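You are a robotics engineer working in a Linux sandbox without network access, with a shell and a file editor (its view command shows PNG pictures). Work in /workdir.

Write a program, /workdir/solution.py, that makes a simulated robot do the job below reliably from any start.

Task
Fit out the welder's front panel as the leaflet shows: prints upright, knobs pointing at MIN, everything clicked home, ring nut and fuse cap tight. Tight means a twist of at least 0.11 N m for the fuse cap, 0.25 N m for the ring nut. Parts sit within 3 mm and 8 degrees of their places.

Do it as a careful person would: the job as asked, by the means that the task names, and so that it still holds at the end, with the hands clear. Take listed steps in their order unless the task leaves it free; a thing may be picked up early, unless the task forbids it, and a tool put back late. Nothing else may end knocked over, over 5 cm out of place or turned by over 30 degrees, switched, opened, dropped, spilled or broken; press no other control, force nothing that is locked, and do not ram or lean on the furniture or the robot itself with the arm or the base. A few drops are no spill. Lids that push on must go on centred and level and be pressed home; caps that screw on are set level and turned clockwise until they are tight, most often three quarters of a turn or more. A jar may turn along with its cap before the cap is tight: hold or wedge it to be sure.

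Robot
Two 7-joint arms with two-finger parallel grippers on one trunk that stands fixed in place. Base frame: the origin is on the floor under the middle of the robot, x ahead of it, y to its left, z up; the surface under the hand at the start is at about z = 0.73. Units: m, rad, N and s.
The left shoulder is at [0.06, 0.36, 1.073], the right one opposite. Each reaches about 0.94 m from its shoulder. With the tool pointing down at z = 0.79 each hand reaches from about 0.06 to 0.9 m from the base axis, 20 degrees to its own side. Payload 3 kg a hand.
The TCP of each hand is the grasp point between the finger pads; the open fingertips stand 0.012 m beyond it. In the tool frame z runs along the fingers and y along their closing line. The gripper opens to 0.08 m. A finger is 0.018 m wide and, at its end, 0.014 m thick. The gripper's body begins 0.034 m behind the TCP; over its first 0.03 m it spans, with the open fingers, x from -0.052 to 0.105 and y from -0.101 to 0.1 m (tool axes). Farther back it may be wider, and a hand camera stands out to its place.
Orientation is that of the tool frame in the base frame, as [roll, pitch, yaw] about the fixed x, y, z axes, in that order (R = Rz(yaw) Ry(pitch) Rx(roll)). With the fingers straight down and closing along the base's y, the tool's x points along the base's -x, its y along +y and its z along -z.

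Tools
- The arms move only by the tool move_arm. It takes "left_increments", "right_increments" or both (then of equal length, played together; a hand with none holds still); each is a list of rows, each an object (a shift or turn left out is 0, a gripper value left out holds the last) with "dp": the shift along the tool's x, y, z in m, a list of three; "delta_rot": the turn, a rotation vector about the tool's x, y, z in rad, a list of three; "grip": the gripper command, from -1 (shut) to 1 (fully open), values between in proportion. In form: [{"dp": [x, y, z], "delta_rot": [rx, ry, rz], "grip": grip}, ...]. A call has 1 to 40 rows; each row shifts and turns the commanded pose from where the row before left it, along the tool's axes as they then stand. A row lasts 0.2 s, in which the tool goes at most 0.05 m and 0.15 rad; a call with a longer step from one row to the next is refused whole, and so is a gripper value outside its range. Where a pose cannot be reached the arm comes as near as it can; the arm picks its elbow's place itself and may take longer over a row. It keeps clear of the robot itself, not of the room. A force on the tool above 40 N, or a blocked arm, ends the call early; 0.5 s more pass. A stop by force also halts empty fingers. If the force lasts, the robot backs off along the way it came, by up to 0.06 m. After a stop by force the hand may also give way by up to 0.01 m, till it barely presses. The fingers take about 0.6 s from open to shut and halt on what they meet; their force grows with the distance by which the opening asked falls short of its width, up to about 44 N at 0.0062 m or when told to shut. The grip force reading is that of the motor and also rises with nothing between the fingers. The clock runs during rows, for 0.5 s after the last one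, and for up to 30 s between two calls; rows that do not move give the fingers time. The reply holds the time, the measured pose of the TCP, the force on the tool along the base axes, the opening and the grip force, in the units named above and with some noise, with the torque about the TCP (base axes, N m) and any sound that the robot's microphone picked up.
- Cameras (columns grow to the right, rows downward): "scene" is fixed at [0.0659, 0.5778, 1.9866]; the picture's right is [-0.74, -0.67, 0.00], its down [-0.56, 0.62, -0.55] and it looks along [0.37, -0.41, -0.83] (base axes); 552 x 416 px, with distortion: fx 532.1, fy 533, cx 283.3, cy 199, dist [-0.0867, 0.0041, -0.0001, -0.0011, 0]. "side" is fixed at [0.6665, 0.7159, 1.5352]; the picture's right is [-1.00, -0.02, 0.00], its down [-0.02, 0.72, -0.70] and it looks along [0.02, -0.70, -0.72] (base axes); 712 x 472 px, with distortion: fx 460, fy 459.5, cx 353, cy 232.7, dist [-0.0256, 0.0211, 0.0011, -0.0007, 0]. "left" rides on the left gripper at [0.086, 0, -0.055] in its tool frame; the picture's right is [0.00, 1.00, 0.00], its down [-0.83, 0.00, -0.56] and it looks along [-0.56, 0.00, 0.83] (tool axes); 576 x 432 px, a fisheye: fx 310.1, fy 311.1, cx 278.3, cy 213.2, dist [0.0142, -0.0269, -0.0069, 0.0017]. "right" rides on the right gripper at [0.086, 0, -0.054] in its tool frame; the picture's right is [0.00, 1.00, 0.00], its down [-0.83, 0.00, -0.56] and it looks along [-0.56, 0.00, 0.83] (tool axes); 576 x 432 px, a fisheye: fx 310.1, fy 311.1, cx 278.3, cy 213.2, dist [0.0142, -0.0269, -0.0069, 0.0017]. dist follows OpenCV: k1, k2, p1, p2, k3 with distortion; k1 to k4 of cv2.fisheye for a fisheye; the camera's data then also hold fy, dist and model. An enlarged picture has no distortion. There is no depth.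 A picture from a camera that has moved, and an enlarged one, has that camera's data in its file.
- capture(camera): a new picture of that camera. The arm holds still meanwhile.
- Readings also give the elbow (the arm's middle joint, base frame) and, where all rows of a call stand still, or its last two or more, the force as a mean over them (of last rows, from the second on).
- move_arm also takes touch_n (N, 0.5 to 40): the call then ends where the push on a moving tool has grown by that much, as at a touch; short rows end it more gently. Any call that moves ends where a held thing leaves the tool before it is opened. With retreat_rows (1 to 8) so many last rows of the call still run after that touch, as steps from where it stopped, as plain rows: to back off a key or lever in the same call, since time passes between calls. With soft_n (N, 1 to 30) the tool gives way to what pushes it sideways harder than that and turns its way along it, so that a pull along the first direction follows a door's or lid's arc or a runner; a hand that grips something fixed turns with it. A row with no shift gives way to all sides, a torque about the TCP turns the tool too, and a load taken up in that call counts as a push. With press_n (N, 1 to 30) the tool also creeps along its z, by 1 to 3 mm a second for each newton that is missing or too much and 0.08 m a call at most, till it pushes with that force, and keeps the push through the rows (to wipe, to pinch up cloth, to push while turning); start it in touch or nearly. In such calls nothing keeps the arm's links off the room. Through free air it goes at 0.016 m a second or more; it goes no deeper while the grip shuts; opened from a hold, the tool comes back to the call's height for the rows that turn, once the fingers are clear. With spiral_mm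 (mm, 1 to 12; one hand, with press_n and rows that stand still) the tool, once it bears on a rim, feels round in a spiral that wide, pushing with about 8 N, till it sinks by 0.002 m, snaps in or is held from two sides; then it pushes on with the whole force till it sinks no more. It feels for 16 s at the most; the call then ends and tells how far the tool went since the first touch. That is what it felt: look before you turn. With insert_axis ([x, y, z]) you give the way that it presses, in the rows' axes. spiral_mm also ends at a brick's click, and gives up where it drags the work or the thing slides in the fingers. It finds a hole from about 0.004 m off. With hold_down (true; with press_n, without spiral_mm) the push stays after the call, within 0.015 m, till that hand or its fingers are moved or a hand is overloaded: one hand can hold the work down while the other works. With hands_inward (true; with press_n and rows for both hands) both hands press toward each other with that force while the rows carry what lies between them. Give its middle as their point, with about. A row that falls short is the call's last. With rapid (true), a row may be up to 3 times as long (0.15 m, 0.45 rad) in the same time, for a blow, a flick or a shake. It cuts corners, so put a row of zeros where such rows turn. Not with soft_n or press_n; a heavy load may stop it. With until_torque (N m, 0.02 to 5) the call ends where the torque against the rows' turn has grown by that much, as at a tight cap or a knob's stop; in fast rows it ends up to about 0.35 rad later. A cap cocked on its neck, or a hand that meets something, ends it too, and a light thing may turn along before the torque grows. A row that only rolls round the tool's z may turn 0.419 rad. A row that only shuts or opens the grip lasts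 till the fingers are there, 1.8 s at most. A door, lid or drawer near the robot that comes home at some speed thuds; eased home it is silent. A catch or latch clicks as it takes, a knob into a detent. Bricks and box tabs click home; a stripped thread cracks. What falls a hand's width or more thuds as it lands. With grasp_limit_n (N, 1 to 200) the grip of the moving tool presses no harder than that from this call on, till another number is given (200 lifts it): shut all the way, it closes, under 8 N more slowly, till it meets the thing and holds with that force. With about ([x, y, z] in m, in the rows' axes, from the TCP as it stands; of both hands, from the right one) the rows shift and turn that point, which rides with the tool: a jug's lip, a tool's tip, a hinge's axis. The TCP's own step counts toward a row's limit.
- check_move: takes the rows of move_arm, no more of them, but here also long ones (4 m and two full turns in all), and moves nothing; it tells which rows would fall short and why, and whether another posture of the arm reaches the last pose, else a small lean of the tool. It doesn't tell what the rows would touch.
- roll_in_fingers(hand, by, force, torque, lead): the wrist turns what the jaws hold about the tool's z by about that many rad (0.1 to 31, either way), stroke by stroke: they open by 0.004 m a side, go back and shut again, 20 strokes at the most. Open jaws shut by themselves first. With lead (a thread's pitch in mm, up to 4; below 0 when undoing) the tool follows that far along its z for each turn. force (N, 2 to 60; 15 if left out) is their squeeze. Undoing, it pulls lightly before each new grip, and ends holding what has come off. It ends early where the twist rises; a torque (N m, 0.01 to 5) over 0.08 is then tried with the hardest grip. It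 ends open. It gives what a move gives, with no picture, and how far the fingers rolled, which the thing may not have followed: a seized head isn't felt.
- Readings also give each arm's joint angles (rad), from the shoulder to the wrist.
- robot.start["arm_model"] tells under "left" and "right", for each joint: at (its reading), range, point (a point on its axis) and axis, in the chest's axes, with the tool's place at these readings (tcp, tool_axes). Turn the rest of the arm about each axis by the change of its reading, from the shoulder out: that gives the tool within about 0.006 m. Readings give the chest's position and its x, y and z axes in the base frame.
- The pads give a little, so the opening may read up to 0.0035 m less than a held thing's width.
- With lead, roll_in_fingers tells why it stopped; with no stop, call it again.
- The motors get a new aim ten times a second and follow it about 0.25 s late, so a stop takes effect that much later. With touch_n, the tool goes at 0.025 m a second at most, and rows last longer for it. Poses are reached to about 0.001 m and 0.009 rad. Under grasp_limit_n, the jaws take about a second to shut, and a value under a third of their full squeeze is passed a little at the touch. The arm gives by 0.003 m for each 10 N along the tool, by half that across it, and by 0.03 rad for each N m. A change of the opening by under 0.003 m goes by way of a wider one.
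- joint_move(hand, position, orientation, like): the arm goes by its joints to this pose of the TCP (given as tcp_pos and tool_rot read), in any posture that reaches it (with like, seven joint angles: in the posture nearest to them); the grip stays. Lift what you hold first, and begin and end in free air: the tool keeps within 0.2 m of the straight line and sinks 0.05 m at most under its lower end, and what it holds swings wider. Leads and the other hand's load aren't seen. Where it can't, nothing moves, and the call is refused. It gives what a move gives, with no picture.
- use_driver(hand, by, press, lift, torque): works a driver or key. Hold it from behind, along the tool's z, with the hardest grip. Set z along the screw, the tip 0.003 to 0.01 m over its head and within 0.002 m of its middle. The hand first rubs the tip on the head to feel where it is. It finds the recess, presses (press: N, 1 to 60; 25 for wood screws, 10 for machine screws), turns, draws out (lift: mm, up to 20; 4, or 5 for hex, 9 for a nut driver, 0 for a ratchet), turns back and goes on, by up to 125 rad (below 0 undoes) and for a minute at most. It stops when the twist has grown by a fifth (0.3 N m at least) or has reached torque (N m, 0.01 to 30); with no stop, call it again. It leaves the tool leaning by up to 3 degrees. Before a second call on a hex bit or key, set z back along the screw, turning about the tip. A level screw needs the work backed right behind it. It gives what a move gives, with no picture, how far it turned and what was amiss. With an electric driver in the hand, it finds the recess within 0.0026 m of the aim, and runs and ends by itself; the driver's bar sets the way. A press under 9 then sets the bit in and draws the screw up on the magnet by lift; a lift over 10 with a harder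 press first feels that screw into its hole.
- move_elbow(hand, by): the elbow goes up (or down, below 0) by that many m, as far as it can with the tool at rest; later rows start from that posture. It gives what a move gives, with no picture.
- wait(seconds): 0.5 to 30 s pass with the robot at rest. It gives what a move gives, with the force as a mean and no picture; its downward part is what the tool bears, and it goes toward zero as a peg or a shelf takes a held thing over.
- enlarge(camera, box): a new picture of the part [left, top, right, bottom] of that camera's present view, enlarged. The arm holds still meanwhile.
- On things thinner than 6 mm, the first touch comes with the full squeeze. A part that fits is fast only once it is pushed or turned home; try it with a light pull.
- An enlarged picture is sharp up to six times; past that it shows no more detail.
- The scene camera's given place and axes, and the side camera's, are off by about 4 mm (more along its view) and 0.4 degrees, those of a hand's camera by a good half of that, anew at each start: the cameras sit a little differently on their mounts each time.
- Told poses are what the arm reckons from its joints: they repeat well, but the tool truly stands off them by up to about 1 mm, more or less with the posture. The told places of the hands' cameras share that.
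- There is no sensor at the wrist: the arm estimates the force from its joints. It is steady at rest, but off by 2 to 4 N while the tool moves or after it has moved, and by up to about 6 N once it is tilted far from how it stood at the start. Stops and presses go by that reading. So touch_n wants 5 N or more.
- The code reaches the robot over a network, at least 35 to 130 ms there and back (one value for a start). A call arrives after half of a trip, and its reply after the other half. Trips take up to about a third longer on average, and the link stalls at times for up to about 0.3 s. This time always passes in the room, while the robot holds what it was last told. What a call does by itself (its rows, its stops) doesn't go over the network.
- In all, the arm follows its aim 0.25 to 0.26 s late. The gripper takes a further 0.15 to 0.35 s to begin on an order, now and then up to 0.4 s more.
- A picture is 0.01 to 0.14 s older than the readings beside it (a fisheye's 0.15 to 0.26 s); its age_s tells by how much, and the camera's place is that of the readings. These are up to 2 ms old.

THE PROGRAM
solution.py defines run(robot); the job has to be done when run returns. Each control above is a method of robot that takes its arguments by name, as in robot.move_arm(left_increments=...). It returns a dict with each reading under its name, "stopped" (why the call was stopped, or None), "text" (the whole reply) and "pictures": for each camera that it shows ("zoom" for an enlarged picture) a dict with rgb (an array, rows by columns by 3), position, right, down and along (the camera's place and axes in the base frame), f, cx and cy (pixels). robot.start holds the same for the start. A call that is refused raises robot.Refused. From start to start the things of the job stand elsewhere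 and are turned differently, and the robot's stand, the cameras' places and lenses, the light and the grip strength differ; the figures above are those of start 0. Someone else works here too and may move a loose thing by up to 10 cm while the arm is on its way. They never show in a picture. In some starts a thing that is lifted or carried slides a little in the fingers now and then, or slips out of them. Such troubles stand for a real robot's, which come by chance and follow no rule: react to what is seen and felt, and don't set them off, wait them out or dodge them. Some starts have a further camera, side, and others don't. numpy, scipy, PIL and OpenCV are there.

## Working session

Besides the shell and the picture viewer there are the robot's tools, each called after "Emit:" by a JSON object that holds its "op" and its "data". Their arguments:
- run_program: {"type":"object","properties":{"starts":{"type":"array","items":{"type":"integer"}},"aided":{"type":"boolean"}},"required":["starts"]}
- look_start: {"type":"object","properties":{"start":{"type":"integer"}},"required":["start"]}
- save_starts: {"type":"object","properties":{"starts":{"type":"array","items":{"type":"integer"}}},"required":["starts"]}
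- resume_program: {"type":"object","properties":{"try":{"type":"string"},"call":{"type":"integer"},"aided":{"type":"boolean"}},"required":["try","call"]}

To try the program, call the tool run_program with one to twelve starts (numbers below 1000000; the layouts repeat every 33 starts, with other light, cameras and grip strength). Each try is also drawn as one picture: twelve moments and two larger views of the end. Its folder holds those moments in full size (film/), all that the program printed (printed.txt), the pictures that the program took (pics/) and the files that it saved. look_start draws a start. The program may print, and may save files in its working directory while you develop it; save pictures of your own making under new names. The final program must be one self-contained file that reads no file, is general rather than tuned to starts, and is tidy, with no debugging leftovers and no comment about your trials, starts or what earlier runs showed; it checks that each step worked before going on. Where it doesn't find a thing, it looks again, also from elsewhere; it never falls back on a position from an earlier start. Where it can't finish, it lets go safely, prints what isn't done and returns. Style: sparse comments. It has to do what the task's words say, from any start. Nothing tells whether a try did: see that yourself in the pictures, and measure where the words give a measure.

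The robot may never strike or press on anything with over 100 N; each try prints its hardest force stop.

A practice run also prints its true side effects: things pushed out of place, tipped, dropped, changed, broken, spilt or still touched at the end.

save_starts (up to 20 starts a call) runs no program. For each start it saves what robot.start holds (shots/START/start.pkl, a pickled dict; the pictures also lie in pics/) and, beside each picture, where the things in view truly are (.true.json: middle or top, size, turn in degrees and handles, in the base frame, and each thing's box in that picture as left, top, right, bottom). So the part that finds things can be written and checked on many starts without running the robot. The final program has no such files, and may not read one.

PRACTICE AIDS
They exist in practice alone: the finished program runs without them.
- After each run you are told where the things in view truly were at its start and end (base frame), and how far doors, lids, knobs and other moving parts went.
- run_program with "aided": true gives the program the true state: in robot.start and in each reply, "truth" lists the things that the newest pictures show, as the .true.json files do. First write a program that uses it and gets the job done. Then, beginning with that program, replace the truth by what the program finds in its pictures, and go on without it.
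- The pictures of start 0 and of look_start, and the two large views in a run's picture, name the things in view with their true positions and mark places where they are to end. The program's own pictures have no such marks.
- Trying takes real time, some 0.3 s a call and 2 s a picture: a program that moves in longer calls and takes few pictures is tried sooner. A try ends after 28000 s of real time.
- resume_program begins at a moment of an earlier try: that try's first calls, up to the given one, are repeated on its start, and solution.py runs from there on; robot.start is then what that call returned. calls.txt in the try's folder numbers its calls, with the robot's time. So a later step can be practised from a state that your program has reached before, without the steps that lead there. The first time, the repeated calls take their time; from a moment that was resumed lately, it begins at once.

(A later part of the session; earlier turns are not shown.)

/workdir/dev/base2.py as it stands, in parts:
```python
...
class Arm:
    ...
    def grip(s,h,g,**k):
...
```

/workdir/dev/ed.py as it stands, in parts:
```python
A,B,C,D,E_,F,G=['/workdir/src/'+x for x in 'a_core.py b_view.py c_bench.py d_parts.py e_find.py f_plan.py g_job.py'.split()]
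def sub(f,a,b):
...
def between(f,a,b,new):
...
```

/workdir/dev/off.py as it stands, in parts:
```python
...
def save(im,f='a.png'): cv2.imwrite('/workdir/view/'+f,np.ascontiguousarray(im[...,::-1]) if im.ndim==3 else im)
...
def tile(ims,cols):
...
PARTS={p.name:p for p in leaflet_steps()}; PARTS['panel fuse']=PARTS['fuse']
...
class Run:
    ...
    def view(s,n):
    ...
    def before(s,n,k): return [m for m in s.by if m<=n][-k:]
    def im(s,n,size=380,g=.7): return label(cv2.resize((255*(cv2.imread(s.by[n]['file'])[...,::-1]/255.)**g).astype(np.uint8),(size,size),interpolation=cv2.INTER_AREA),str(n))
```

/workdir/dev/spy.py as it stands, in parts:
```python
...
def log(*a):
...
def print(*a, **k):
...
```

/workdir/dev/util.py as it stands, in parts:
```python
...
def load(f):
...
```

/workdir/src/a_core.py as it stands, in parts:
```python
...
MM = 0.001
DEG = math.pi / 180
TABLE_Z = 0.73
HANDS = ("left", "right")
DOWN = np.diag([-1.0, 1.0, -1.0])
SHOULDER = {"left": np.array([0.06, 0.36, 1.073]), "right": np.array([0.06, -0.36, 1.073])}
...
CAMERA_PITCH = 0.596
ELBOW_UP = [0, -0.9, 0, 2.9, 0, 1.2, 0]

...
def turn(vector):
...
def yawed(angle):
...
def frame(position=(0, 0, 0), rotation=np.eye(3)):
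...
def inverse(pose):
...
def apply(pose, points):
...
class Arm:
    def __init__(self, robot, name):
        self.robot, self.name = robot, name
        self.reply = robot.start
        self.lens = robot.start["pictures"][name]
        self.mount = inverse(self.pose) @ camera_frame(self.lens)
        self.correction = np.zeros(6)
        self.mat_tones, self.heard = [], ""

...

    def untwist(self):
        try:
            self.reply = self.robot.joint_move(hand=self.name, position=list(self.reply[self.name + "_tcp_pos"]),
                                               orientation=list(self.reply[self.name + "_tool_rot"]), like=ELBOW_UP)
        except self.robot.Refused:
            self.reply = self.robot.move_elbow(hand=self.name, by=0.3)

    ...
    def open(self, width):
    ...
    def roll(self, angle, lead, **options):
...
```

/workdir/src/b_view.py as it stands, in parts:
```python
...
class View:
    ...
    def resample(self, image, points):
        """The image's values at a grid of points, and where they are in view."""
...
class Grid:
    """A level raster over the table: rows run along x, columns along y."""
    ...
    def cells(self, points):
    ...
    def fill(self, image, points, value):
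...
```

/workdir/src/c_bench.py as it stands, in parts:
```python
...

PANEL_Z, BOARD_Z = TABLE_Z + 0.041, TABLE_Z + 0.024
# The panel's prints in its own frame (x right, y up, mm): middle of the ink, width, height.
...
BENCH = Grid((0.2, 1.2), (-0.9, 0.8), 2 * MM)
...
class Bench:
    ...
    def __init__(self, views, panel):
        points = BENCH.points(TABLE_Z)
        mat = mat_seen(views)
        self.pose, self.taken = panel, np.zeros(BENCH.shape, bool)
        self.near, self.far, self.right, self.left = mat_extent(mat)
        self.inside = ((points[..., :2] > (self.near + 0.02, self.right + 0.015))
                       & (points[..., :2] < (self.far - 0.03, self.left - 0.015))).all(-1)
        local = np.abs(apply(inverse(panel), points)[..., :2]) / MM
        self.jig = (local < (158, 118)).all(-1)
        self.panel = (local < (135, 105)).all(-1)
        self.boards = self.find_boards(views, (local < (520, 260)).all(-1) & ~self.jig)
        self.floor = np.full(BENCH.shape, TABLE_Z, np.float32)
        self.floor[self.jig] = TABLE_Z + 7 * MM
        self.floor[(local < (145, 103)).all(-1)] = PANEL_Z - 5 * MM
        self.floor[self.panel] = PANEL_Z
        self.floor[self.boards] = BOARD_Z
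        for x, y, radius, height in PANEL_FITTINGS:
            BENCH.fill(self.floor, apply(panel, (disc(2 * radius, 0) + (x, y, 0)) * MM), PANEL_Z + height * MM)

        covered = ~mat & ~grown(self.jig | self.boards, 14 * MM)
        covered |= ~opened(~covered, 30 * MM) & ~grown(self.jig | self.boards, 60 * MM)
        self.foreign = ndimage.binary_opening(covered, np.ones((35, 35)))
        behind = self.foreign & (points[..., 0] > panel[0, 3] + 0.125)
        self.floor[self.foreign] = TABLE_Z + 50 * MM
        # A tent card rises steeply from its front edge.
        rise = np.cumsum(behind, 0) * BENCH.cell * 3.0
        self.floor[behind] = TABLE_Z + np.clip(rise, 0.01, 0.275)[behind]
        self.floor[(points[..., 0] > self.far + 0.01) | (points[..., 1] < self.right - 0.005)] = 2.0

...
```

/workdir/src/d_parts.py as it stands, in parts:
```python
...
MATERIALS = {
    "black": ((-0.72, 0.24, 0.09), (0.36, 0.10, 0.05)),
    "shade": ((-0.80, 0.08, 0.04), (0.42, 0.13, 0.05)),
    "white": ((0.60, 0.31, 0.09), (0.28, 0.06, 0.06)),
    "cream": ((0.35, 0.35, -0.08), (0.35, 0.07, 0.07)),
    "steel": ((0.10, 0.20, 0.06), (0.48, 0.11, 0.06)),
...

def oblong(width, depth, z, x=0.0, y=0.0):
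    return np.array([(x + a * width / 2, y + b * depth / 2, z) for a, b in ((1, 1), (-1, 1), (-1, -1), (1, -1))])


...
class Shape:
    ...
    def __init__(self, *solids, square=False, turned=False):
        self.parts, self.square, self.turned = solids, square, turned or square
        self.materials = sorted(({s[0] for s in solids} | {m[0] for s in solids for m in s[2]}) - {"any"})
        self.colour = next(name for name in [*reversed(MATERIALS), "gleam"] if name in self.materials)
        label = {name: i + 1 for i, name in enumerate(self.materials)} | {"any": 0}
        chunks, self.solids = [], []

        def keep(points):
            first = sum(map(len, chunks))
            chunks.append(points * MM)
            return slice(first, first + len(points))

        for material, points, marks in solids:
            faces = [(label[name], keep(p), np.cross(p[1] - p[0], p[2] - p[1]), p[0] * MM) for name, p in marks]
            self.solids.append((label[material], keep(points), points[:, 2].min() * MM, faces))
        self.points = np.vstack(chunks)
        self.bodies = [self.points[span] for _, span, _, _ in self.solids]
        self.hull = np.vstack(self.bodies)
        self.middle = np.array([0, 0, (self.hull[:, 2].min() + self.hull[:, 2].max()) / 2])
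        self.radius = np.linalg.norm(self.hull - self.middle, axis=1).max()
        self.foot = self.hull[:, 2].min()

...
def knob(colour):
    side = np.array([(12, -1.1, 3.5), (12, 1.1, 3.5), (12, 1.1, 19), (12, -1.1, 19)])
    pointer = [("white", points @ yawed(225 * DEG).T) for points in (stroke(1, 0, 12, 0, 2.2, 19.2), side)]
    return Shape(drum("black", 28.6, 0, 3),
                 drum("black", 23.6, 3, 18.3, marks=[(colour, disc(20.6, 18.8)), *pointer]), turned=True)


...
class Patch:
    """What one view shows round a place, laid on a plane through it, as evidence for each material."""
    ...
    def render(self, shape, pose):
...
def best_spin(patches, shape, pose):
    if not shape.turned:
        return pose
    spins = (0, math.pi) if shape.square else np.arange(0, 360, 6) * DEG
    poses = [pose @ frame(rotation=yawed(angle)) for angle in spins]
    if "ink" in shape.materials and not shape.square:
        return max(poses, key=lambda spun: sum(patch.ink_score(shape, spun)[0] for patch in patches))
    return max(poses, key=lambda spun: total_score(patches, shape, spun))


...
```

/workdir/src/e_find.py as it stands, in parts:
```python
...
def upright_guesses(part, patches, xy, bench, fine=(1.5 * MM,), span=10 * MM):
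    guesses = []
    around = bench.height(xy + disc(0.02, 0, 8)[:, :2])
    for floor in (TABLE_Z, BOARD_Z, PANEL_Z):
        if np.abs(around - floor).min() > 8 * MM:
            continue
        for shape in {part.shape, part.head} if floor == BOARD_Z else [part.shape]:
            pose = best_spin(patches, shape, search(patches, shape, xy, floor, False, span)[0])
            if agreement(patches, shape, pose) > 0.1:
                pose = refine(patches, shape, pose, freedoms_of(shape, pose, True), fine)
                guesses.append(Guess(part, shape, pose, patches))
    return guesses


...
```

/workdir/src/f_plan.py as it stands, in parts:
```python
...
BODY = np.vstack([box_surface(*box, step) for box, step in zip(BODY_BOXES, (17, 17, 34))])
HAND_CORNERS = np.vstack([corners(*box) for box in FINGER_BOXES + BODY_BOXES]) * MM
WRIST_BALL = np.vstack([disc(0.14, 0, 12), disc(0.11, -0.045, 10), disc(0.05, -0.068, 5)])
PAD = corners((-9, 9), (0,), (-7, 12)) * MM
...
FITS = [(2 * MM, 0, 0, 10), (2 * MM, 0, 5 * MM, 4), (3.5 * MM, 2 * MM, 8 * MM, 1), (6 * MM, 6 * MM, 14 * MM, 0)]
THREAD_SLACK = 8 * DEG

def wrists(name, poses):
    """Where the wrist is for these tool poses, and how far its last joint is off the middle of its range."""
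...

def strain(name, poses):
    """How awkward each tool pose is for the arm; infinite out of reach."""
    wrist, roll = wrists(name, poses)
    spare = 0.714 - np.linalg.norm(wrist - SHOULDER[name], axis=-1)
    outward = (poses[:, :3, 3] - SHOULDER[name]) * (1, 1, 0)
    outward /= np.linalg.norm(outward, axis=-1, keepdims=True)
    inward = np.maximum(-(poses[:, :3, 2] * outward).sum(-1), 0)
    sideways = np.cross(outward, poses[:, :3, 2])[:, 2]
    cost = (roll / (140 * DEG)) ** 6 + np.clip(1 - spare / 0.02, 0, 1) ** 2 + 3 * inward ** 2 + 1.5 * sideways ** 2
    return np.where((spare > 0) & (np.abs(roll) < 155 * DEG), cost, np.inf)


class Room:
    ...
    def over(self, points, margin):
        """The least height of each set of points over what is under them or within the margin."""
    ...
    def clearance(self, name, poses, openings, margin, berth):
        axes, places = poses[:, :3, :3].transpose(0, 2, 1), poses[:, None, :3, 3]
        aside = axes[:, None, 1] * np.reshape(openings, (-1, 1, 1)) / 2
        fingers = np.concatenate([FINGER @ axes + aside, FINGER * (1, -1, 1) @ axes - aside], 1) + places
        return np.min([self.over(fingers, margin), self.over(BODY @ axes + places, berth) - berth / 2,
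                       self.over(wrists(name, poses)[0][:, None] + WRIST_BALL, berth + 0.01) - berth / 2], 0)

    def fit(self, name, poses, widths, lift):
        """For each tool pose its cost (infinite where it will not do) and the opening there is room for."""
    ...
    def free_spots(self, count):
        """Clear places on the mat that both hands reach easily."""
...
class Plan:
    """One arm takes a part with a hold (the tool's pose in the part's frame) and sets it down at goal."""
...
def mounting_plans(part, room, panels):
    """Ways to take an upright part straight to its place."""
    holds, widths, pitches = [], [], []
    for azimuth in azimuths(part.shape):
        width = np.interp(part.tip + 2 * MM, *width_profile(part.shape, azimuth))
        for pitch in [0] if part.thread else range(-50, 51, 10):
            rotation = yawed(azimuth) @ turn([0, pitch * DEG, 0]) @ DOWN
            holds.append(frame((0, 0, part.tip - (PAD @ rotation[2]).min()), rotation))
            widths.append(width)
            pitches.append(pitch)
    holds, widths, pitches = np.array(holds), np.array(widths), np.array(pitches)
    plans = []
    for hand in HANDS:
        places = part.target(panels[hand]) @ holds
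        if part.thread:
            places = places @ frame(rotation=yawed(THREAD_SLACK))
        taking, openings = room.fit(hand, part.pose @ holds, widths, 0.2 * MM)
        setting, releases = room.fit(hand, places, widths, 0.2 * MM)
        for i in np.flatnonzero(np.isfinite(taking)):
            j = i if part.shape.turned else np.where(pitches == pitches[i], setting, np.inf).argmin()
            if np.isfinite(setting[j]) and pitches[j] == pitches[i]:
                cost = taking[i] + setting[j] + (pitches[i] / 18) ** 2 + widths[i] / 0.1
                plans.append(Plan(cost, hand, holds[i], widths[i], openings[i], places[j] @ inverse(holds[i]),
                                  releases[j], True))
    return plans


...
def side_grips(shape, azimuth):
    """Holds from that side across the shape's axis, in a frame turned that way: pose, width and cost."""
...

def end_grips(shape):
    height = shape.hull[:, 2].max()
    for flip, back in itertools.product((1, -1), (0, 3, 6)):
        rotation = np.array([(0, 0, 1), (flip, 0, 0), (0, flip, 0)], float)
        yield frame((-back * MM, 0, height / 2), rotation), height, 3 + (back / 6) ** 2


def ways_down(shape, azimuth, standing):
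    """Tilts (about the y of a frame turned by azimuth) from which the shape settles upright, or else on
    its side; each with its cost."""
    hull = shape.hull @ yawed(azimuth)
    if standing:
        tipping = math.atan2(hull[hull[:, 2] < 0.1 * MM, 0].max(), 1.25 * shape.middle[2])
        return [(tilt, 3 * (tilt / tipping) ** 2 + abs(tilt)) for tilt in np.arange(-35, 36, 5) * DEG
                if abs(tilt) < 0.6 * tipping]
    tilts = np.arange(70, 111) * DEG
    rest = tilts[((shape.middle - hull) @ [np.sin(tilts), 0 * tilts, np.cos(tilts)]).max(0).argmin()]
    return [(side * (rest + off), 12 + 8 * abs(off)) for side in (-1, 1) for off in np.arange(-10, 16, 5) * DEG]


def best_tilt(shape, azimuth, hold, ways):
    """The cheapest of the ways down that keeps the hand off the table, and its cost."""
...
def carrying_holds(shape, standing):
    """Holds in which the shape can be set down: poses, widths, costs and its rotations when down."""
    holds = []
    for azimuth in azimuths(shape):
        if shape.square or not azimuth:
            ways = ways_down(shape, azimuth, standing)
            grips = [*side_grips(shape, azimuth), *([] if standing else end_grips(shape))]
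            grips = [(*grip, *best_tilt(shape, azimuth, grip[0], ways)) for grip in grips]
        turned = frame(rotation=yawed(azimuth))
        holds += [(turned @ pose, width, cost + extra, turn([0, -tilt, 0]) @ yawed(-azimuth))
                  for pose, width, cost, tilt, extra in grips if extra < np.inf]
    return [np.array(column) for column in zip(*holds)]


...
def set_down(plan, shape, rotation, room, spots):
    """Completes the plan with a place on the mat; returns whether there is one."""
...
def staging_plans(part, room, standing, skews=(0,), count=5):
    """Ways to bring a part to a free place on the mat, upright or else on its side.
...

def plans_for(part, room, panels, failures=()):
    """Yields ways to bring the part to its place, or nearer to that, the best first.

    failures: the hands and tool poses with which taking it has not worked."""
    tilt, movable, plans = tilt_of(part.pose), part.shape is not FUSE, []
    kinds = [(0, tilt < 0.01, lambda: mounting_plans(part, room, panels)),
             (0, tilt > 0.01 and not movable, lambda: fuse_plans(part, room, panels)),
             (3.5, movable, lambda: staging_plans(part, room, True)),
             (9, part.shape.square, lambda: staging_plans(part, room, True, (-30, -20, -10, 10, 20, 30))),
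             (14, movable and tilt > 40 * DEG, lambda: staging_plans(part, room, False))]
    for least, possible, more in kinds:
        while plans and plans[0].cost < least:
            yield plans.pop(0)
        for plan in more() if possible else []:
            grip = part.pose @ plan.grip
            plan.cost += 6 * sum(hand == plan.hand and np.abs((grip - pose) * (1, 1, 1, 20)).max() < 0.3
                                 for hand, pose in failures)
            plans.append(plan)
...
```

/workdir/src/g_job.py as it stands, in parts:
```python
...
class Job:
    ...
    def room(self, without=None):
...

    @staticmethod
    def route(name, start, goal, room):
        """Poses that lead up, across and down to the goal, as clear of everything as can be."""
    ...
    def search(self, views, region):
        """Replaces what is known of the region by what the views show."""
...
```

```bash
cd /workdir; cat > dev/yaws.py <<'E'
import glob,re,sys,pickle,numpy as np
for name in ['torch connector','voltage knob','speed knob']:
    print(name)
    for d in sorted(glob.glob('/workdir/runs/%s*'%sys.argv[1])):
        L=open(d+'/log.txt').read().splitlines()
        ii=[i for i,l in enumerate(L) if 'in hand '+name in l]
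        if not ii: continue
        i=ii[-1]
        ll=[l for l in L[:i] if 'last look' in l][-1]; ins=[l for l in L[:i] if 'inspect '+name in l][-1]; pl=[l for l in L[:i] if ' plan '+name in l][-1]
        mo=[l for l in L[i:] if ' mounted ' in l][:1]
        g=lambda l:(re.search(r' y(-?[\d.]+)',l) or [0,'-'])[1]
        P=pickle.load(open(d+'/data.pkl','rb'))['pics']; end=[p['truth'][name]['yaw'] for p in P if name in p['truth']][-1]
        print(' ',d[-7:],L[i].split()[0],'insp',g(ins),'pitch',re.search(r'pitch (\d+)',pl)[1],'hand',L[i].split()[-1][:-1],'mounted err',g(mo[0]) if mo else '', 'est',mo[0].split()[-1] if mo else '','end',end)
E
python3 dev/yaws.py 016
```

```text
torch connector
  start66 #304 insp -0.9 pitch 0 hand -88 mounted err 2.8 est 4.7 end -88.0
  start70 #348 insp 1.8 pitch 0 hand -90 mounted err 31.9 est 32.7 end -89.0
  start75 #361 insp 0.0 pitch 0 hand -87 mounted err -1.0 est 4.0 end -34.0
  start76 #324 insp 1.0 pitch 0 hand -90 mounted err 0.7 est 1.6 end -89.0
  start79 #364 insp 0.3 pitch 0 hand -94 mounted err -0.2 est -3.2 end -93.0
  start80 #316 insp 0.7 pitch 0 hand -91 mounted err 0.8 est 1.8 end -89.0
  start81 #328 insp 0.7 pitch 0 hand -91 mounted err 1.6 est 0.5 end -91.0
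  start82 #289 insp 0.5 pitch 0 hand -91 mounted err -30.0 est -29.2 end -89.0
  start83 #362 insp 2.9 pitch 0 hand -91 mounted err -0.5 est -2.5 end -92.0
  start84 #289 insp -1.4 pitch 0 hand -90 mounted err -3.3 est -1.5 end -89.0
  start87 #287 insp -1.8 pitch 0 hand -88 mounted err 0.4 est 6.2 end -84.0
  start88 #318 insp -5.6 pitch 0 hand -87 mounted err 2.1 est 6.9 end -85.0
voltage knob
  start66 #471 insp 0.2 pitch 0 hand -89 mounted err 2.6 est 3.5 end -89.0
  start70 #560 insp 1.6 pitch 0 hand -88 mounted err -1.9 est -0.0 end -88.0
  start76 #534 insp -1.6 pitch 0 hand -89 mounted err 0.9 est 1.8 end -89.0
  start80 #529 insp -0.3 pitch 0 hand -89 mounted err -0.5 est 0.5 end -89.0
  start81 #522 insp -0.4 pitch 0 hand -90 mounted err 2.1 est 2.0 end -90.0
  start82 #500 insp -0.3 pitch 0 hand -95 mounted err 2.4 est -2.8 end -95.0
  start83 #526 insp 2.7 pitch 0 hand -89 mounted err -4.4 est -3.4 end -89.0
  start84 #455 insp 2.8 pitch 0 hand -90 mounted err -1.9 est -2.0 end -90.0
  start87 #531 insp 0.0 pitch 0 hand -89 mounted err 0.7 est 0.5 end -90.0
  start88 #549 insp -0.7 pitch 0 hand -93 mounted err 3.8 est -0.3 end -94.0
speed knob
  start66 #494 insp -1.9 pitch 0 hand -90 mounted err 0.2 est 0.1 end -90.0
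  start70 #586 insp 2.6 pitch 0 hand -92 mounted err 2.0 est -0.1 end -92.0
  start76 #557 insp -1.6 pitch 0 hand -91 mounted err 0.7 est -0.3 end -91.0
  start79 #535 insp -1.6 pitch 0 hand -92 mounted err -0.2 est -2.2 end -92.0
  start80 #557 insp 1.9 pitch 0 hand -92 mounted err 0.8 est -1.2 end -92.0
  start81 #548 insp -4.8 pitch 0 hand -90 mounted err 1.7 est 1.6 end -90.0
  start82 #525 insp 0.3 pitch 0 hand -88 mounted err -5.7 est -3.9 end -88.0
  start83 #552 insp -3.2 pitch 0 hand -91 mounted err 1.5 est 0.5 end -91.0
  start84 #483 insp -0.8 pitch 0 hand -89 mounted err 1.7 est 2.6 end -89.0
  start87 #588 insp 2.3 pitch 0 hand -94 mounted err 7.1 est 2.9 end -94.0
  start88 #576 insp -2.5 pitch 10 hand -90 mounted err -2.1 est -2.2 end -90.0
```

```bash
cd /workdir; python3 dev/show.py 016_start79 'voltage knob|no way' | cut -c1-200; python3 dev/show.py 016_start66 'ready lens|no way' | cut -c1-200; cat > /tmp/t1.py <<'E'
exec(open('/workdir/dev/off.py').read())
import re
ims=[]
for run,name in (('016_start79','voltage knob'),('016_start66','ready lens')):
    R=Run(run); L=[l for l in open(R.dir+'/log.txt') if 'inspect '+name in l]; n=int(L[-1].split()[0][1:])
    for m in R.before(n,3): ims.append(R.im(m,300))
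    t=R.by[R.before(n,1)[0]]['truth'][name]; print(t)
    c=BENCH.cells(t['centre']).astype(int); h=R.B.floor[c[0]-30:c[0]+30,c[1]-30:c[1]+30]
    h=cv2.resize(np.uint8(np.clip((h-TABLE_Z)*5000,0,255)),(300,300),interpolation=0)[::-1,::-1]; h=np.dstack([h]*3); cv2.circle(h,(150,150),4,(255,0,0),-1); ims.append(h)
save(tile(ims,4))
E
rm -f view/a.png; python3 /tmp/t1.py
```

```text
== 016_start79
#162 inspect power rocker left 2 [power rocker:91/91/w4520 e0.9,-1.4 y0.1, voltage knob:60/76/w4 FAR@0.504,0.518 T0/101]
#518 inspect voltage knob left 3 [voltage knob:82/78/w1403 e0.3,-1.0 T102/101, voltage knob:66/33/w113 e1.6,1.7 T130/101]
#518 !! there is no way to take the voltage knob
#518 !! not done: the voltage knob
== 016_start66
#216 inspect ready lens right 2 [ready lens:55/88/w518 e0.3,0.1]
#217 plan ready lens right final 0.2 pitch 0 at [0.0 0.0 30.2] w 16 open 28 rel 28 goal [0.6759 -0.1173 0.7537] tilt 0
#219 !! the ready lens has moved
#223 inspect ready lens right 2 []
#237 inspect ready lens right 3 [ready lens:45/74/w228 e-0.2,-0.1,z1.1 T79/80, ready lens:45/73/w226 e-0.2,-0.0,z1.1 T79/80]
#237 !! there is no way to take the ready lens
#237 !! not done: the ready lens
{'name': 'voltage knob', 'centre': [0.616, 0.204, 0.744], 'size': [0.029, 0.029, 0.019], 'yaw': 145.0, 'tilt': 101, 'foot_top_z': [0.725, 0.762]}
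{'name': 'ready lens', 'centre': [0.577, -0.271, 0.738], 'size': [0.017, 0.017, 0.03], 'yaw': 177.0, 'tilt': 80, 'foot_top_z': [0.724, 0.752]}
```

View /workdir/view/a.png

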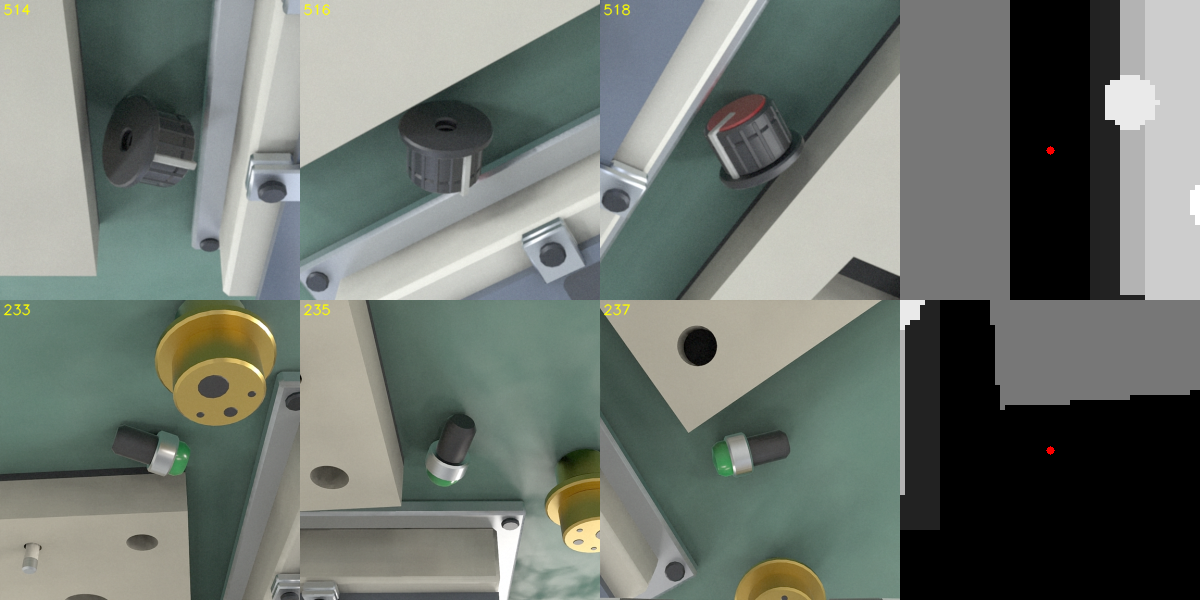

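```bash
cd /workdir; cat > /tmp/t2.py <<'E'
exec(open('/workdir/dev/off.py').read())
import re
ims=[]
for run in ('016_start82','016_start87','016_start88','016_start79'):
    R=Run(run)
    for name in ('torch connector','voltage knob','speed knob','ring nut','fuse cap','fuse'):
        L=[l for l in open(R.dir+'/log.txt') if 'in hand '+name+' [' in l]
        if not L: ims.append(np.zeros((200,200,3),np.uint8)); continue
        n=int(L[-1].split()[0][1:]); ims.append(R.im(n,200))
save(tile(ims,6))
E
rm -f view/a.png; python3 /tmp/t2.py
```

```text
(no output)
```

View /workdir/view/a.png

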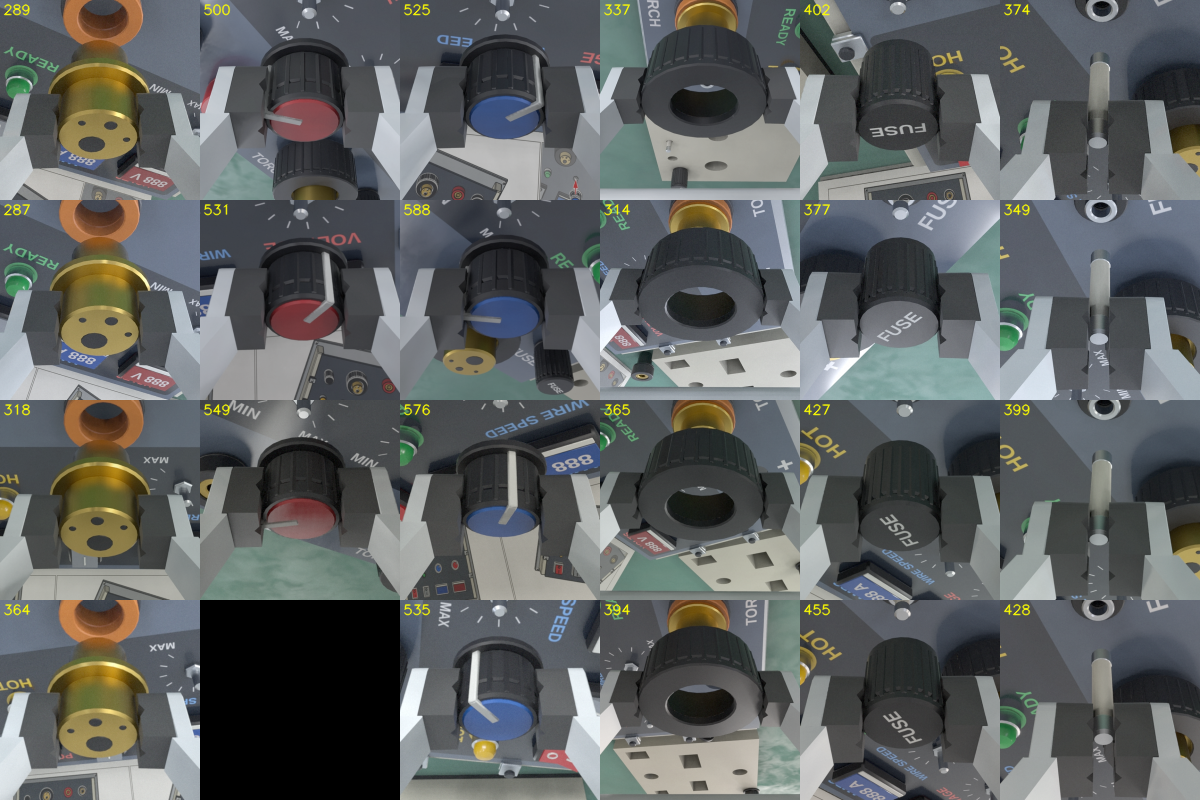

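```bash
cd /workdir; export OMP_NUM_THREADS=1; cat > /tmp/t3.py <<'E'
exec(open('/workdir/dev/off.py').read())
import re
def print_turn(view, shape, pose, blur=1.2, radius=None):
    top = pose @ frame((0, 0, shape.hull[:, 2].max()))
    patch = Patch(view, top, 0.018, 0.2 * MM)
    def detail(image): return image - cv2.GaussianBlur(image, (0, 0), blur * MM / patch.cell)
    levels = np.float32([0] + [MATERIALS.get(name, [[0.6]])[0][0] for name in shape.materials])
    face = np.hypot(*np.indices(patch.seen.shape) - patch.half) * patch.cell < radius
    image, angles, scores = detail(patch.tones[..., 0]) * patch.seen, np.arange(-20, 21) * DEG, []
    for angle in angles:
        drawn = detail(cv2.GaussianBlur(levels[patch.render(shape, pose @ frame(rotation=yawed(angle)))], (0,0), 1)) * face
        drawn=drawn[30:-30, 30:-30]
        scores.append(cv2.matchTemplate(image, drawn, cv2.TM_CCORR_NORMED if 0 else cv2.TM_CCORR).max()/np.square(drawn).sum())
    scores = ndimage.gaussian_filter1d(np.array(scores), 2, mode='nearest')
    return angles[scores.argmax()], scores.max(), scores.min()
for name,rad in (('torch connector',.0115),('voltage knob',.009),('speed knob',.009),('fuse cap',.009)):
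    S=PARTS[name].shape; out={'hand':[],'last':[],'insp':[],'post':[]}; q=[]
    for d in sorted(glob.glob('/workdir/runs/016*')):
        R=Run(d.split('/')[-1]); L=open(R.dir+'/log.txt').read().splitlines()
        ii=[i for i,l in enumerate(L) if 'in hand '+name+' [' in l]
        if not ii: continue
        i=ii[-1]; num=lambda l:int(l.split()[0][1:])
        ns={'hand':num(L[i]),'last':num([l for l in L[:i] if 'last look' in l][-1]),'insp':num([l for l in L[:i] if 'inspect '+name in l][-1])}
        mo=[l for l in L[i:] if ' mounted ' in l]
        if mo: ns['post']=num(mo[0])
        for k,n in ns.items():
            n=R.before(n,1)[0]; t=R.by[n]['truth'].get(name)
            if not t: continue
            pose=frame(np.array(t['centre'])-S.middle+(0.0005,-0.0005,0),yawed((t['yaw']+3)*DEG))
            a,s,lo=print_turn(R.view(n),S,pose,radius=rad); out[k].append(round(a/DEG+3)); q.append(round(s,2))
    print(name); [print('  ',k,v) for k,v in out.items()]; print('   q',np.percentile(q,[0,10,50,100]))
E
python3 /tmp/t3.py
```

```text
torch connector
   hand [0, 0, 0, -1, 0, 1, 0, 0, 0, 1, 1, 0]
   last [0, 1, 0, 0, 0, 0, 0, 0, 0, 0, 0, 0]
   insp [0, 1, 0, 0, 0, 0, 0, 0, 0, 0, 0, 0]
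   post [0, 0, 0, 0, 0, 0, 0, 0, 0, 0, 1, 0]
   q [0.83  0.997 1.17  1.72 ]
voltage knob
   hand [6, -1, -7, 2, -1, 2, -5, -3, 3, 3]
   last [0, 0, -1, 17, 0, 1, -1, 0, 23, 3]
   insp [-6, 2, 23, -1, -8, 0, 0, 0, 0, 3]
   post [-1, 0, -3, 0, -1, -1, 0, 0, 0, 0]
   q [0.36  0.557 0.845 1.07 ]
speed knob
   hand [-17, -17, -6, -16, -17, -5, 0, -7, -17, 5, 8]
   last [-2, -1, -2, 1, -2, 0, 7, -2, 0, 3, 8]
   insp [-1, -2, -2, 10, -1, -2, 1, -2, -9, 5, -3]
   post [-17, -2, -3, -17, -17, -3, 0, -2, -4, -2, 9]
   q [0.6  0.81 0.9  1.41]
fuse cap
   hand [-1, 1, 1, 0, 0, 1, 2, 1, 0, 0, 1]
   last [1, 1, 1, 0, 0, 1, 1, 0, 1, 1, 0]
   insp [1, 1, 1, 1, 0, 1, 1, 0, 1, 1, 0]
   post [1, 0, 0, 0, 0, 0, 1, 0, 0, 0, 0]
   q [0.43  0.566 0.87  1.07 ]
```

```bash
cd /workdir; export OMP_NUM_THREADS=1; cat > /tmp/t4.py <<'E'
exec(open('/workdir/dev/off.py').read())
ims=[]
for name in ('voltage knob','speed knob'):
    S=PARTS[name].shape
    for d in sorted(glob.glob('/workdir/runs/016*'))[:12:3]:
        R=Run(d.split('/')[-1]); L=open(R.dir+'/log.txt').read().splitlines()
        ii=[i for i,l in enumerate(L) if 'in hand '+name+' [' in l]
        if not ii: continue
        i=ii[-1]; num=lambda l:int(l.split()[0][1:])
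        for n in (num(L[i]),num([l for l in L[:i] if 'inspect '+name in l][-1])):
            n=R.before(n,1)[0]; t=R.by[n]['truth'].get(name); v=R.view(n)
            pose=frame(np.array(t['centre'])-S.middle,yawed(t['yaw']*DEG))
            p=Patch(v,pose@frame((0,0,.019)),.016,.16*MM); off=(np.indices(p.seen.shape)[::-1]-p.half)*p.cell
            im,ok=v.resample(v.rgb,apply(pose@frame((0,0,.019)),np.dstack([*off,0*off[0]]))); im=(255*(im/255.)**.7).astype(np.uint8); im[~ok,1]=np.minimum(im[~ok,1].astype(int)+50,255)
            Lb=p.render(S,pose); e=(Lb!=np.roll(Lb,1,0))|(Lb!=np.roll(Lb,1,1)); im[e]=(255,0,255); ims.append(im[:200,:200])
save(tile(ims,6))
E
rm -f view/a.png; python3 /tmp/t4.py
```

```text
(no output)
```

View /workdir/view/a.png

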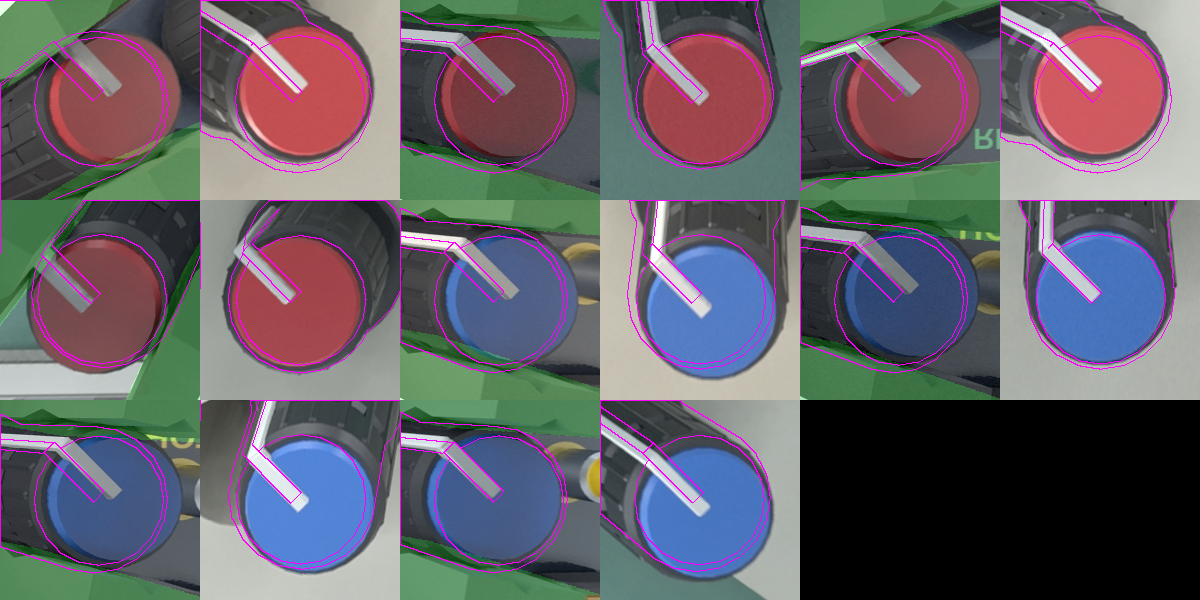

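```bash
cd /workdir; export OMP_NUM_THREADS=1; python3 - <<'E'
s=open('/tmp/t3.py').read()
a=s.index('def print_turn'); b=s.index('for name,rad')
s=s[:a]+'''
def print_turn(view, shape, pose, radius=None):
    marks = [(name, points * MM) for name, points in shape.parts[-1][2] if name in ("white", "ink", "black") and not np.ptp(points[:, 2])]
    grid = Grid((-0.018, 0.018), (-0.018, 0.018), 0.2 * MM)
    grey = -np.log(view.rgb.max(2) + np.float32(10)) if marks[0][0] == "black" else np.log(view.rgb.min(2) + np.float32(10))
    def detail(image): return cv2.GaussianBlur(image, (0, 0), 1) - cv2.GaussianBlur(image, (0, 0), 6)
    image, seen = view.resample(grey, apply(pose, grid.points(marks[0][1][0, 2])))
    image = detail(image)*seen
    face = np.linalg.norm(grid.points(0), axis=-1) < radius
    angles, scores = np.arange(-20, 21) * DEG, []
    for angle in angles:
        drawn = np.zeros(grid.shape, np.float32)
        for _, points in marks: grid.fill(drawn, points @ yawed(angle).T, 1)
        drawn = (detail(drawn) * face)[30:-30, 30:-30]
        scores.append(cv2.matchTemplate(image, drawn, cv2.TM_CCORR).max() / np.square(drawn).sum())
    scores = ndimage.gaussian_filter1d(np.array(scores), 2, mode='nearest')
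    return angles[scores.argmax()], scores.max(), scores.min()
'''+s[b:]
s=s.replace("('torch connector',.0115),('voltage knob',.009),('speed knob',.009),('fuse cap',.009)","('torch connector',.0115),('voltage knob',.0095),('speed knob',.0095),('fuse cap',.0095),('voltage knob',.0115),('speed knob',.0115),('fuse cap',.0115)")
open('/tmp/t3.py','w').write(s)
E
sed -i 's/stroke(1, 0, 12, 0, 2.2, 19.2)/stroke(0, 0, 12, 0, 2.2, 19.2)/' src/d_parts.py; python3 /tmp/t3.py
```

```text
torch connector
   hand [0, 0, 0, -1, 0, 1, 0, 0, 0, 0, 1, 0]
   last [0, 1, 0, 0, 0, 0, 0, 0, -1, 0, 0, 0]
   insp [0, 1, 0, 0, 0, 0, 0, 0, 0, 0, 0, 0]
   post [0, 0, 0, 0, 0, 0, 0, 0, 0, 0, 0, 0]
   q [0.65  0.77  0.885 1.2  ]
voltage knob
   hand [1, 1, -1, 1, -1, 0, 0, 0, 1, 3]
   last [0, 0, 0, 0, 0, 0, 1, 1, 1, 0]
   insp [0, 0, 1, 0, 0, 0, 1, 0, 0, 0]
   post [0, 1, -1, 0, 0, 0, 1, 0, 1, -1]
   q [0.3   0.589 0.98  1.15 ]
speed knob
   hand [-16, -1, -1, -1, -2, -1, 1, -2, -3, 0, 5]
   last [0, 0, -1, 0, 0, 0, 2, 0, -1, 0, 0]
   insp [1, 0, 0, 0, 0, 1, 0, 1, -7, 0, 1]
   post [-1, 0, 0, 0, -1, -1, 0, 0, -1, 0, 1]
   q [0.61  0.833 1.06  1.22 ]
fuse cap
   hand [-1, 1, 1, 0, 0, 1, 2, 1, 0, 0, 1]
   last [1, 1, 1, 0, 0, 1, 1, 0, 1, 1, 0]
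   insp [1, 1, 1, 1, 0, 1, 1, 0, 1, 1, 0]
   post [1, 0, 0, 0, 0, 0, 1, 0, 0, 0, 0]
   q [0.54  0.689 1.045 1.24 ]
voltage knob
   hand [2, 1, -1, 1, -5, 0, 0, 1, 1, 4]
   last [0, 0, 0, 0, 0, 0, 2, 1, 0, 0]
   insp [0, 0, 1, 0, 0, 0, 1, 1, 0, 0]
   post [-1, 1, -1, 1, 0, -1, 1, 0, 1, -1]
   q [0.25  0.507 0.93  1.12 ]
speed knob
   hand [-3, -1, -1, -1, -2, -1, 3, -2, -2, 0, 8]
   last [0, 0, -1, -1, 0, 0, 1, 0, -1, 0, 0]
   insp [1, 1, 0, 0, 0, 1, 0, 1, -8, 0, 1]
   post [-1, 0, 0, 0, -1, -1, 1, 0, -1, -1, 1]
   q [0.49  0.823 1.02  1.18 ]
fuse cap
   hand [-1, 1, 1, 0, 0, 1, 2, 1, 0, 0, 1]
   last [1, 1, 1, 0, 0, 1, 1, 0, 1, 1, 0]
   insp [1, 1, 1, 1, 0, 1, 1, 0, 1, 1, 0]
   post [1, 0, 0, 0, 0, 0, 1, 0, 0, 0, 0]
   q [0.54  0.689 1.05  1.24 ]
```

```bash
cd /workdir; cp -r src /tmp/src_bak2; cat > /tmp/e1.py <<'E'
exec(open('/workdir/dev/ed.py').read())
sub(A,'ELBOW_UP = [0, -0.9, 0, 2.9, 0, 1.2, 0]','ELBOW_UP = [0, -0.45, 0, 2.0, 0, 1.6, 0]')
sub(A,'self.mat_tones, self.heard = [], ""','self.mat_tones, self.heard, self.loaded = [], "", False')
between(A,'    def untwist(self):','    @staticmethod\n    def rows','''    def swing(self, pose):
        """Goes there by the joints, to end with the elbow up."""
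        orientation = Rotation.from_matrix(pose[:3, :3]).as_euler("xyz").tolist()
        try:
            self.reply = self.robot.joint_move(hand=self.name, position=pose[:3, 3].tolist(),
                                               orientation=orientation, like=ELBOW_UP)
        except self.robot.Refused:
            self.reply = self.robot.move_elbow(hand=self.name, by=0.3)

''')
sub(C,'PANEL_Z, BOARD_Z = TABLE_Z + 0.041, TABLE_Z + 0.024','PANEL_Z, BOARD_Z, JIG_Z = TABLE_Z + 0.041, TABLE_Z + 0.024, TABLE_Z + 0.007')
sub(C,'self.floor[self.jig] = TABLE_Z + 7 * MM','self.floor[self.jig] = JIG_Z')
sub(E_,'''    for floor in (TABLE_Z, BOARD_Z, PANEL_Z):
        if np.abs(around - floor).min() > 8 * MM:
            continue
''','''    for floor in (TABLE_Z, JIG_Z, BOARD_Z, PANEL_Z):
        if np.abs(around - floor).min() > 6 * MM:
            continue
''')
s=open(E_).read()
s+='''

def print_turn(shape, pose, views):
    """How far the print on top of an upright round part is turned from the pose."""
    marks = [(name, points * MM) for name, points in shape.parts[-1][2]
             if name in ("white", "ink", "black") and not np.ptp(points[:, 2])]
    grid, angles = Grid((-0.018, 0.018), (-0.018, 0.018), 0.2 * MM), np.arange(-45, 46) * DEG
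    points = grid.points(marks[0][1][0, 2])

    def detail(image):
        return cv2.GaussianBlur(image, (0, 0), 1) - cv2.GaussianBlur(image, (0, 0), 6)

    images, scores = [], []
    for view in views:
        logs = np.log(view.rgb + np.float32(10))
        image, seen = view.resample(-logs.max(2) if marks[0][0] == "black" else logs.min(2), apply(pose, points))
        images.append(detail(image) * seen)
    for angle in angles:
        drawn = np.zeros(grid.shape, np.float32)
        for _, outline in marks:
            grid.fill(drawn, outline @ yawed(angle).T, 1)
        drawn = (detail(drawn) * (np.linalg.norm(points[..., :2], axis=-1) < 10.5 * MM))[30:-30, 30:-30]
        scores.append(sum(cv2.matchTemplate(image, drawn, cv2.TM_CCORR).max() for image in images)
                      / np.square(drawn).sum())
    return angles[ndimage.gaussian_filter1d(scores, 2, mode="nearest").argmax()]
'''
open(E_,'w').write(s)
sub(D,'''        self.parts, self.square, self.turned = solids, square, turned or square
''','''        self.parts, self.square, self.turned = solids, square, turned or square
        self.dial = turned and not square
''')
sub(D,'if "ink" in shape.materials and not shape.square:','if "ink" in shape.materials and shape.dial:')

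between(F,'def strain(name, poses):','    outward = (poses','''def elbows(name, wrist):
    """Where the elbow is at its highest for these places of the wrist."""
    span = np.linalg.norm(wrist - SHOULDER[name], axis=-1, keepdims=True)
    ahead = (wrist - SHOULDER[name]) / span
    upward = ((0, 0, 1) - ahead * ahead[:, 2:]) / np.linalg.norm(ahead[:, :2], axis=-1, keepdims=True)
    along = np.clip((UPPER_ARM ** 2 - FOREARM ** 2 + span ** 2) / (2 * span), -UPPER_ARM, UPPER_ARM)
    return SHOULDER[name] + along * ahead + np.sqrt(UPPER_ARM ** 2 - along ** 2) * upward


def strain(name, poses):
    """How awkward each tool pose is for the arm; infinite out of reach or too near the shoulder."""
    wrist, roll = wrists(name, poses)
    spare = UPPER_ARM + FOREARM - 0.006 - np.linalg.norm(wrist - SHOULDER[name], axis=-1)
    unfolded = np.linalg.norm((wrist - SHOULDER[name])[:, :2], axis=-1) - 0.215
''')
sub(F,'''    return np.where((spare > 0) & (np.abs(roll) < 155 * DEG), cost, np.inf)''',
'''    cost += 3 * np.clip(1 - unfolded / 0.1, 0, 1) ** 2
    return np.where((spare > 0) & (unfolded > 0) & (np.abs(roll) < 155 * DEG), cost, np.inf)''')
sub(F,'THREAD_SLACK = 8 * DEG','UPPER_ARM, FOREARM = 0.327, 0.393\nTHREAD_SLACK = 6 * DEG')
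sub(F,'''        return np.min([self.over(fingers, margin), self.over(BODY @ axes + places, berth) - berth / 2,
                       self.over(wrists(name, poses)[0][:, None] + WRIST_BALL, berth + 0.01) - berth / 2], 0)''',
'''        wrist = wrists(name, poses)[0]
        links = np.hstack([wrist[:, None] + JOINT_BALL, elbows(name, wrist)[:, None] + 1.3 * JOINT_BALL])
        return np.min([self.over(fingers, margin), self.over(BODY @ axes + places, berth) - berth / 2,
                       self.over(links, berth + 0.01) - berth / 2], 0)''')
sub(F,'WRIST_BALL = np','JOINT_BALL = np')
sub(F,'''                cost = taking[i] + setting[j] + (pitches[i] / 18) ** 2 + widths[i] / 0.1
''','''                cost = taking[i] + setting[j] + (pitches[i] / 18) ** 2 + widths[i] / 0.1
                cost += 3 * ("white" in part.shape.materials and part.shape.dial
                             and abs(holds[i][:3, 1] @ POINTER) > 0.7)
''')
sub(D,'''    pointer = [("white", points @ yawed(225 * DEG).T) for points''','''    pointer = [("white", points @ TO_MIN.T) for points''')
sub(D,'''

def oblong(''','''TO_MIN = yawed(225 * DEG)


def oblong(''')
sub(F,'''                cost += 3 * ("white" in part.shape.materials and part.shape.dial
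                             and abs(holds[i][:3, 1] @ POINTER) > 0.7)
''','''                # A pad on a knob's raised pointer would turn the knob.
                cost += 3 * ("knob" in part.name and abs(holds[i][:3, 1] @ TO_MIN[:, 0]) > 0.7)
''')
between(F,'def end_grips(shape):','def ways_down(','')
sub(F,'''            grips = [*side_grips(shape, azimuth), *([] if standing else end_grips(shape))]
            grips = [(*grip, *best_tilt(shape, azimuth, grip[0], ways)) for grip in grips]
''','''            grips = [(*grip, *best_tilt(shape, azimuth, grip[0], ways)) for grip in side_grips(shape, azimuth)]
''')
sub(F,'def plans_for(','''def pinching_plans(part, room, count=3):
    """Ways to lift a part out of a tight place just as it lies, and to set it down in the open."""
    hull, yaws = apply(part.pose, part.shape.hull) - part.middle, np.arange(0, 360, 10) * DEG
    spans = np.array([np.ptp(hull @ yawed(yaw)[:, 1]) for yaw in yaws])
    skews = (spans - ndimage.minimum_filter1d(spans, 5, mode="wrap")) / (2 * MM)
    plans = []
    for hand in HANDS:
        outward, options = np.cross(part.middle - SHOULDER[hand], (0, 0, 1)), []
        for (yaw, skew), lean, aside, depth in itertools.product(zip(yaws, skews), (0, 15, 30), (0, -5, 5), (8, 5, 2)):
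            rotation = turn(outward / np.linalg.norm(outward) * lean * DEG) @ yawed(yaw) @ DOWN
            across = hull @ rotation[:, 1]
            place = part.middle + rotation @ (aside * MM, (across.max() + across.min()) / 2, (depth - 12) * MM)
            cost = 14 + skew + (lean / 20) ** 2 + (rotation[2, 1] / 0.2) ** 2 + abs(aside) / 2 + 5 / depth
            options.append((frame(place, rotation), np.ptp(across), cost))
        poses, widths, costs = (np.array(column) for column in zip(*options))
        taking, openings = room.fit(hand, poses, widths, 0.5 * MM)
        costs += taking
        for _ in range(count):
            i = costs.argmin()
            plan = Plan(costs[i], hand, inverse(part.pose) @ poses[i], widths[i], openings[i])
            if np.isfinite(plan.cost) and set_down(plan, part.shape, part.pose[:3, :3], room, room.free_spots(3)):
                plans.append(plan)
            costs[poses[:, :3, 1] @ poses[i, :3, 1] > 0.95] = np.inf
    return plans


def plans_for(''')
sub(F,'''             (14, movable and tilt > 40 * DEG, lambda: staging_plans(part, room, False))]''',
'''             (14, movable and tilt > 115 * DEG, lambda: staging_plans(part, room, False)),
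             (14, movable or tilt > 0.01, lambda: pinching_plans(part, room))]''')
E
python3 /tmp/e1.py; cat dev/ed.py; ls runs | tr '\n' ' '
```

```text
A,B,C,D,E_,F,G=['/workdir/src/'+x for x in 'a_core.py b_view.py c_bench.py d_parts.py e_find.py f_plan.py g_job.py'.split()]
def sub(f,a,b):
    s=open(f).read(); assert s.count(a)==1,(f,a,s.count(a)); open(f,'w').write(s.replace(a,b))
def between(f,a,b,new):
    "replace from the start of a up to (not including) b"
    s=open(f).read(); assert s.count(a)==1,(f,a,s.count(a)); i=s.index(a); j=s.index(b,i+len(a)) if b else len(s); open(f,'w').write(s[:i]+new+s[j:])
003_start2 004_start0 005_start0 006_start0 007_start0 008_start11 008_start17 008_start19 008_start21 008_start26 008_start4 008_start5 008_start6 009_start0 010_start0 011_start33 011_start35 011_start37 011_start38 011_start39 011_start50 011_start51 011_start52 011_start53 011_start57 011_start59 011_start60 012_start34 012_start36 013_start34 014_start34 014_start37 014_start39 014_start53 015_start35 015_start37 015_start38 015_start39 015_start44 015_start50 015_start52 015_start59 016_start66 016_start70 016_start75 016_start76 016_start79 016_start80 016_start81 016_start82 016_start83 016_start84 016_start87 016_start88 017_start70 018_start70 019_start88 
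```

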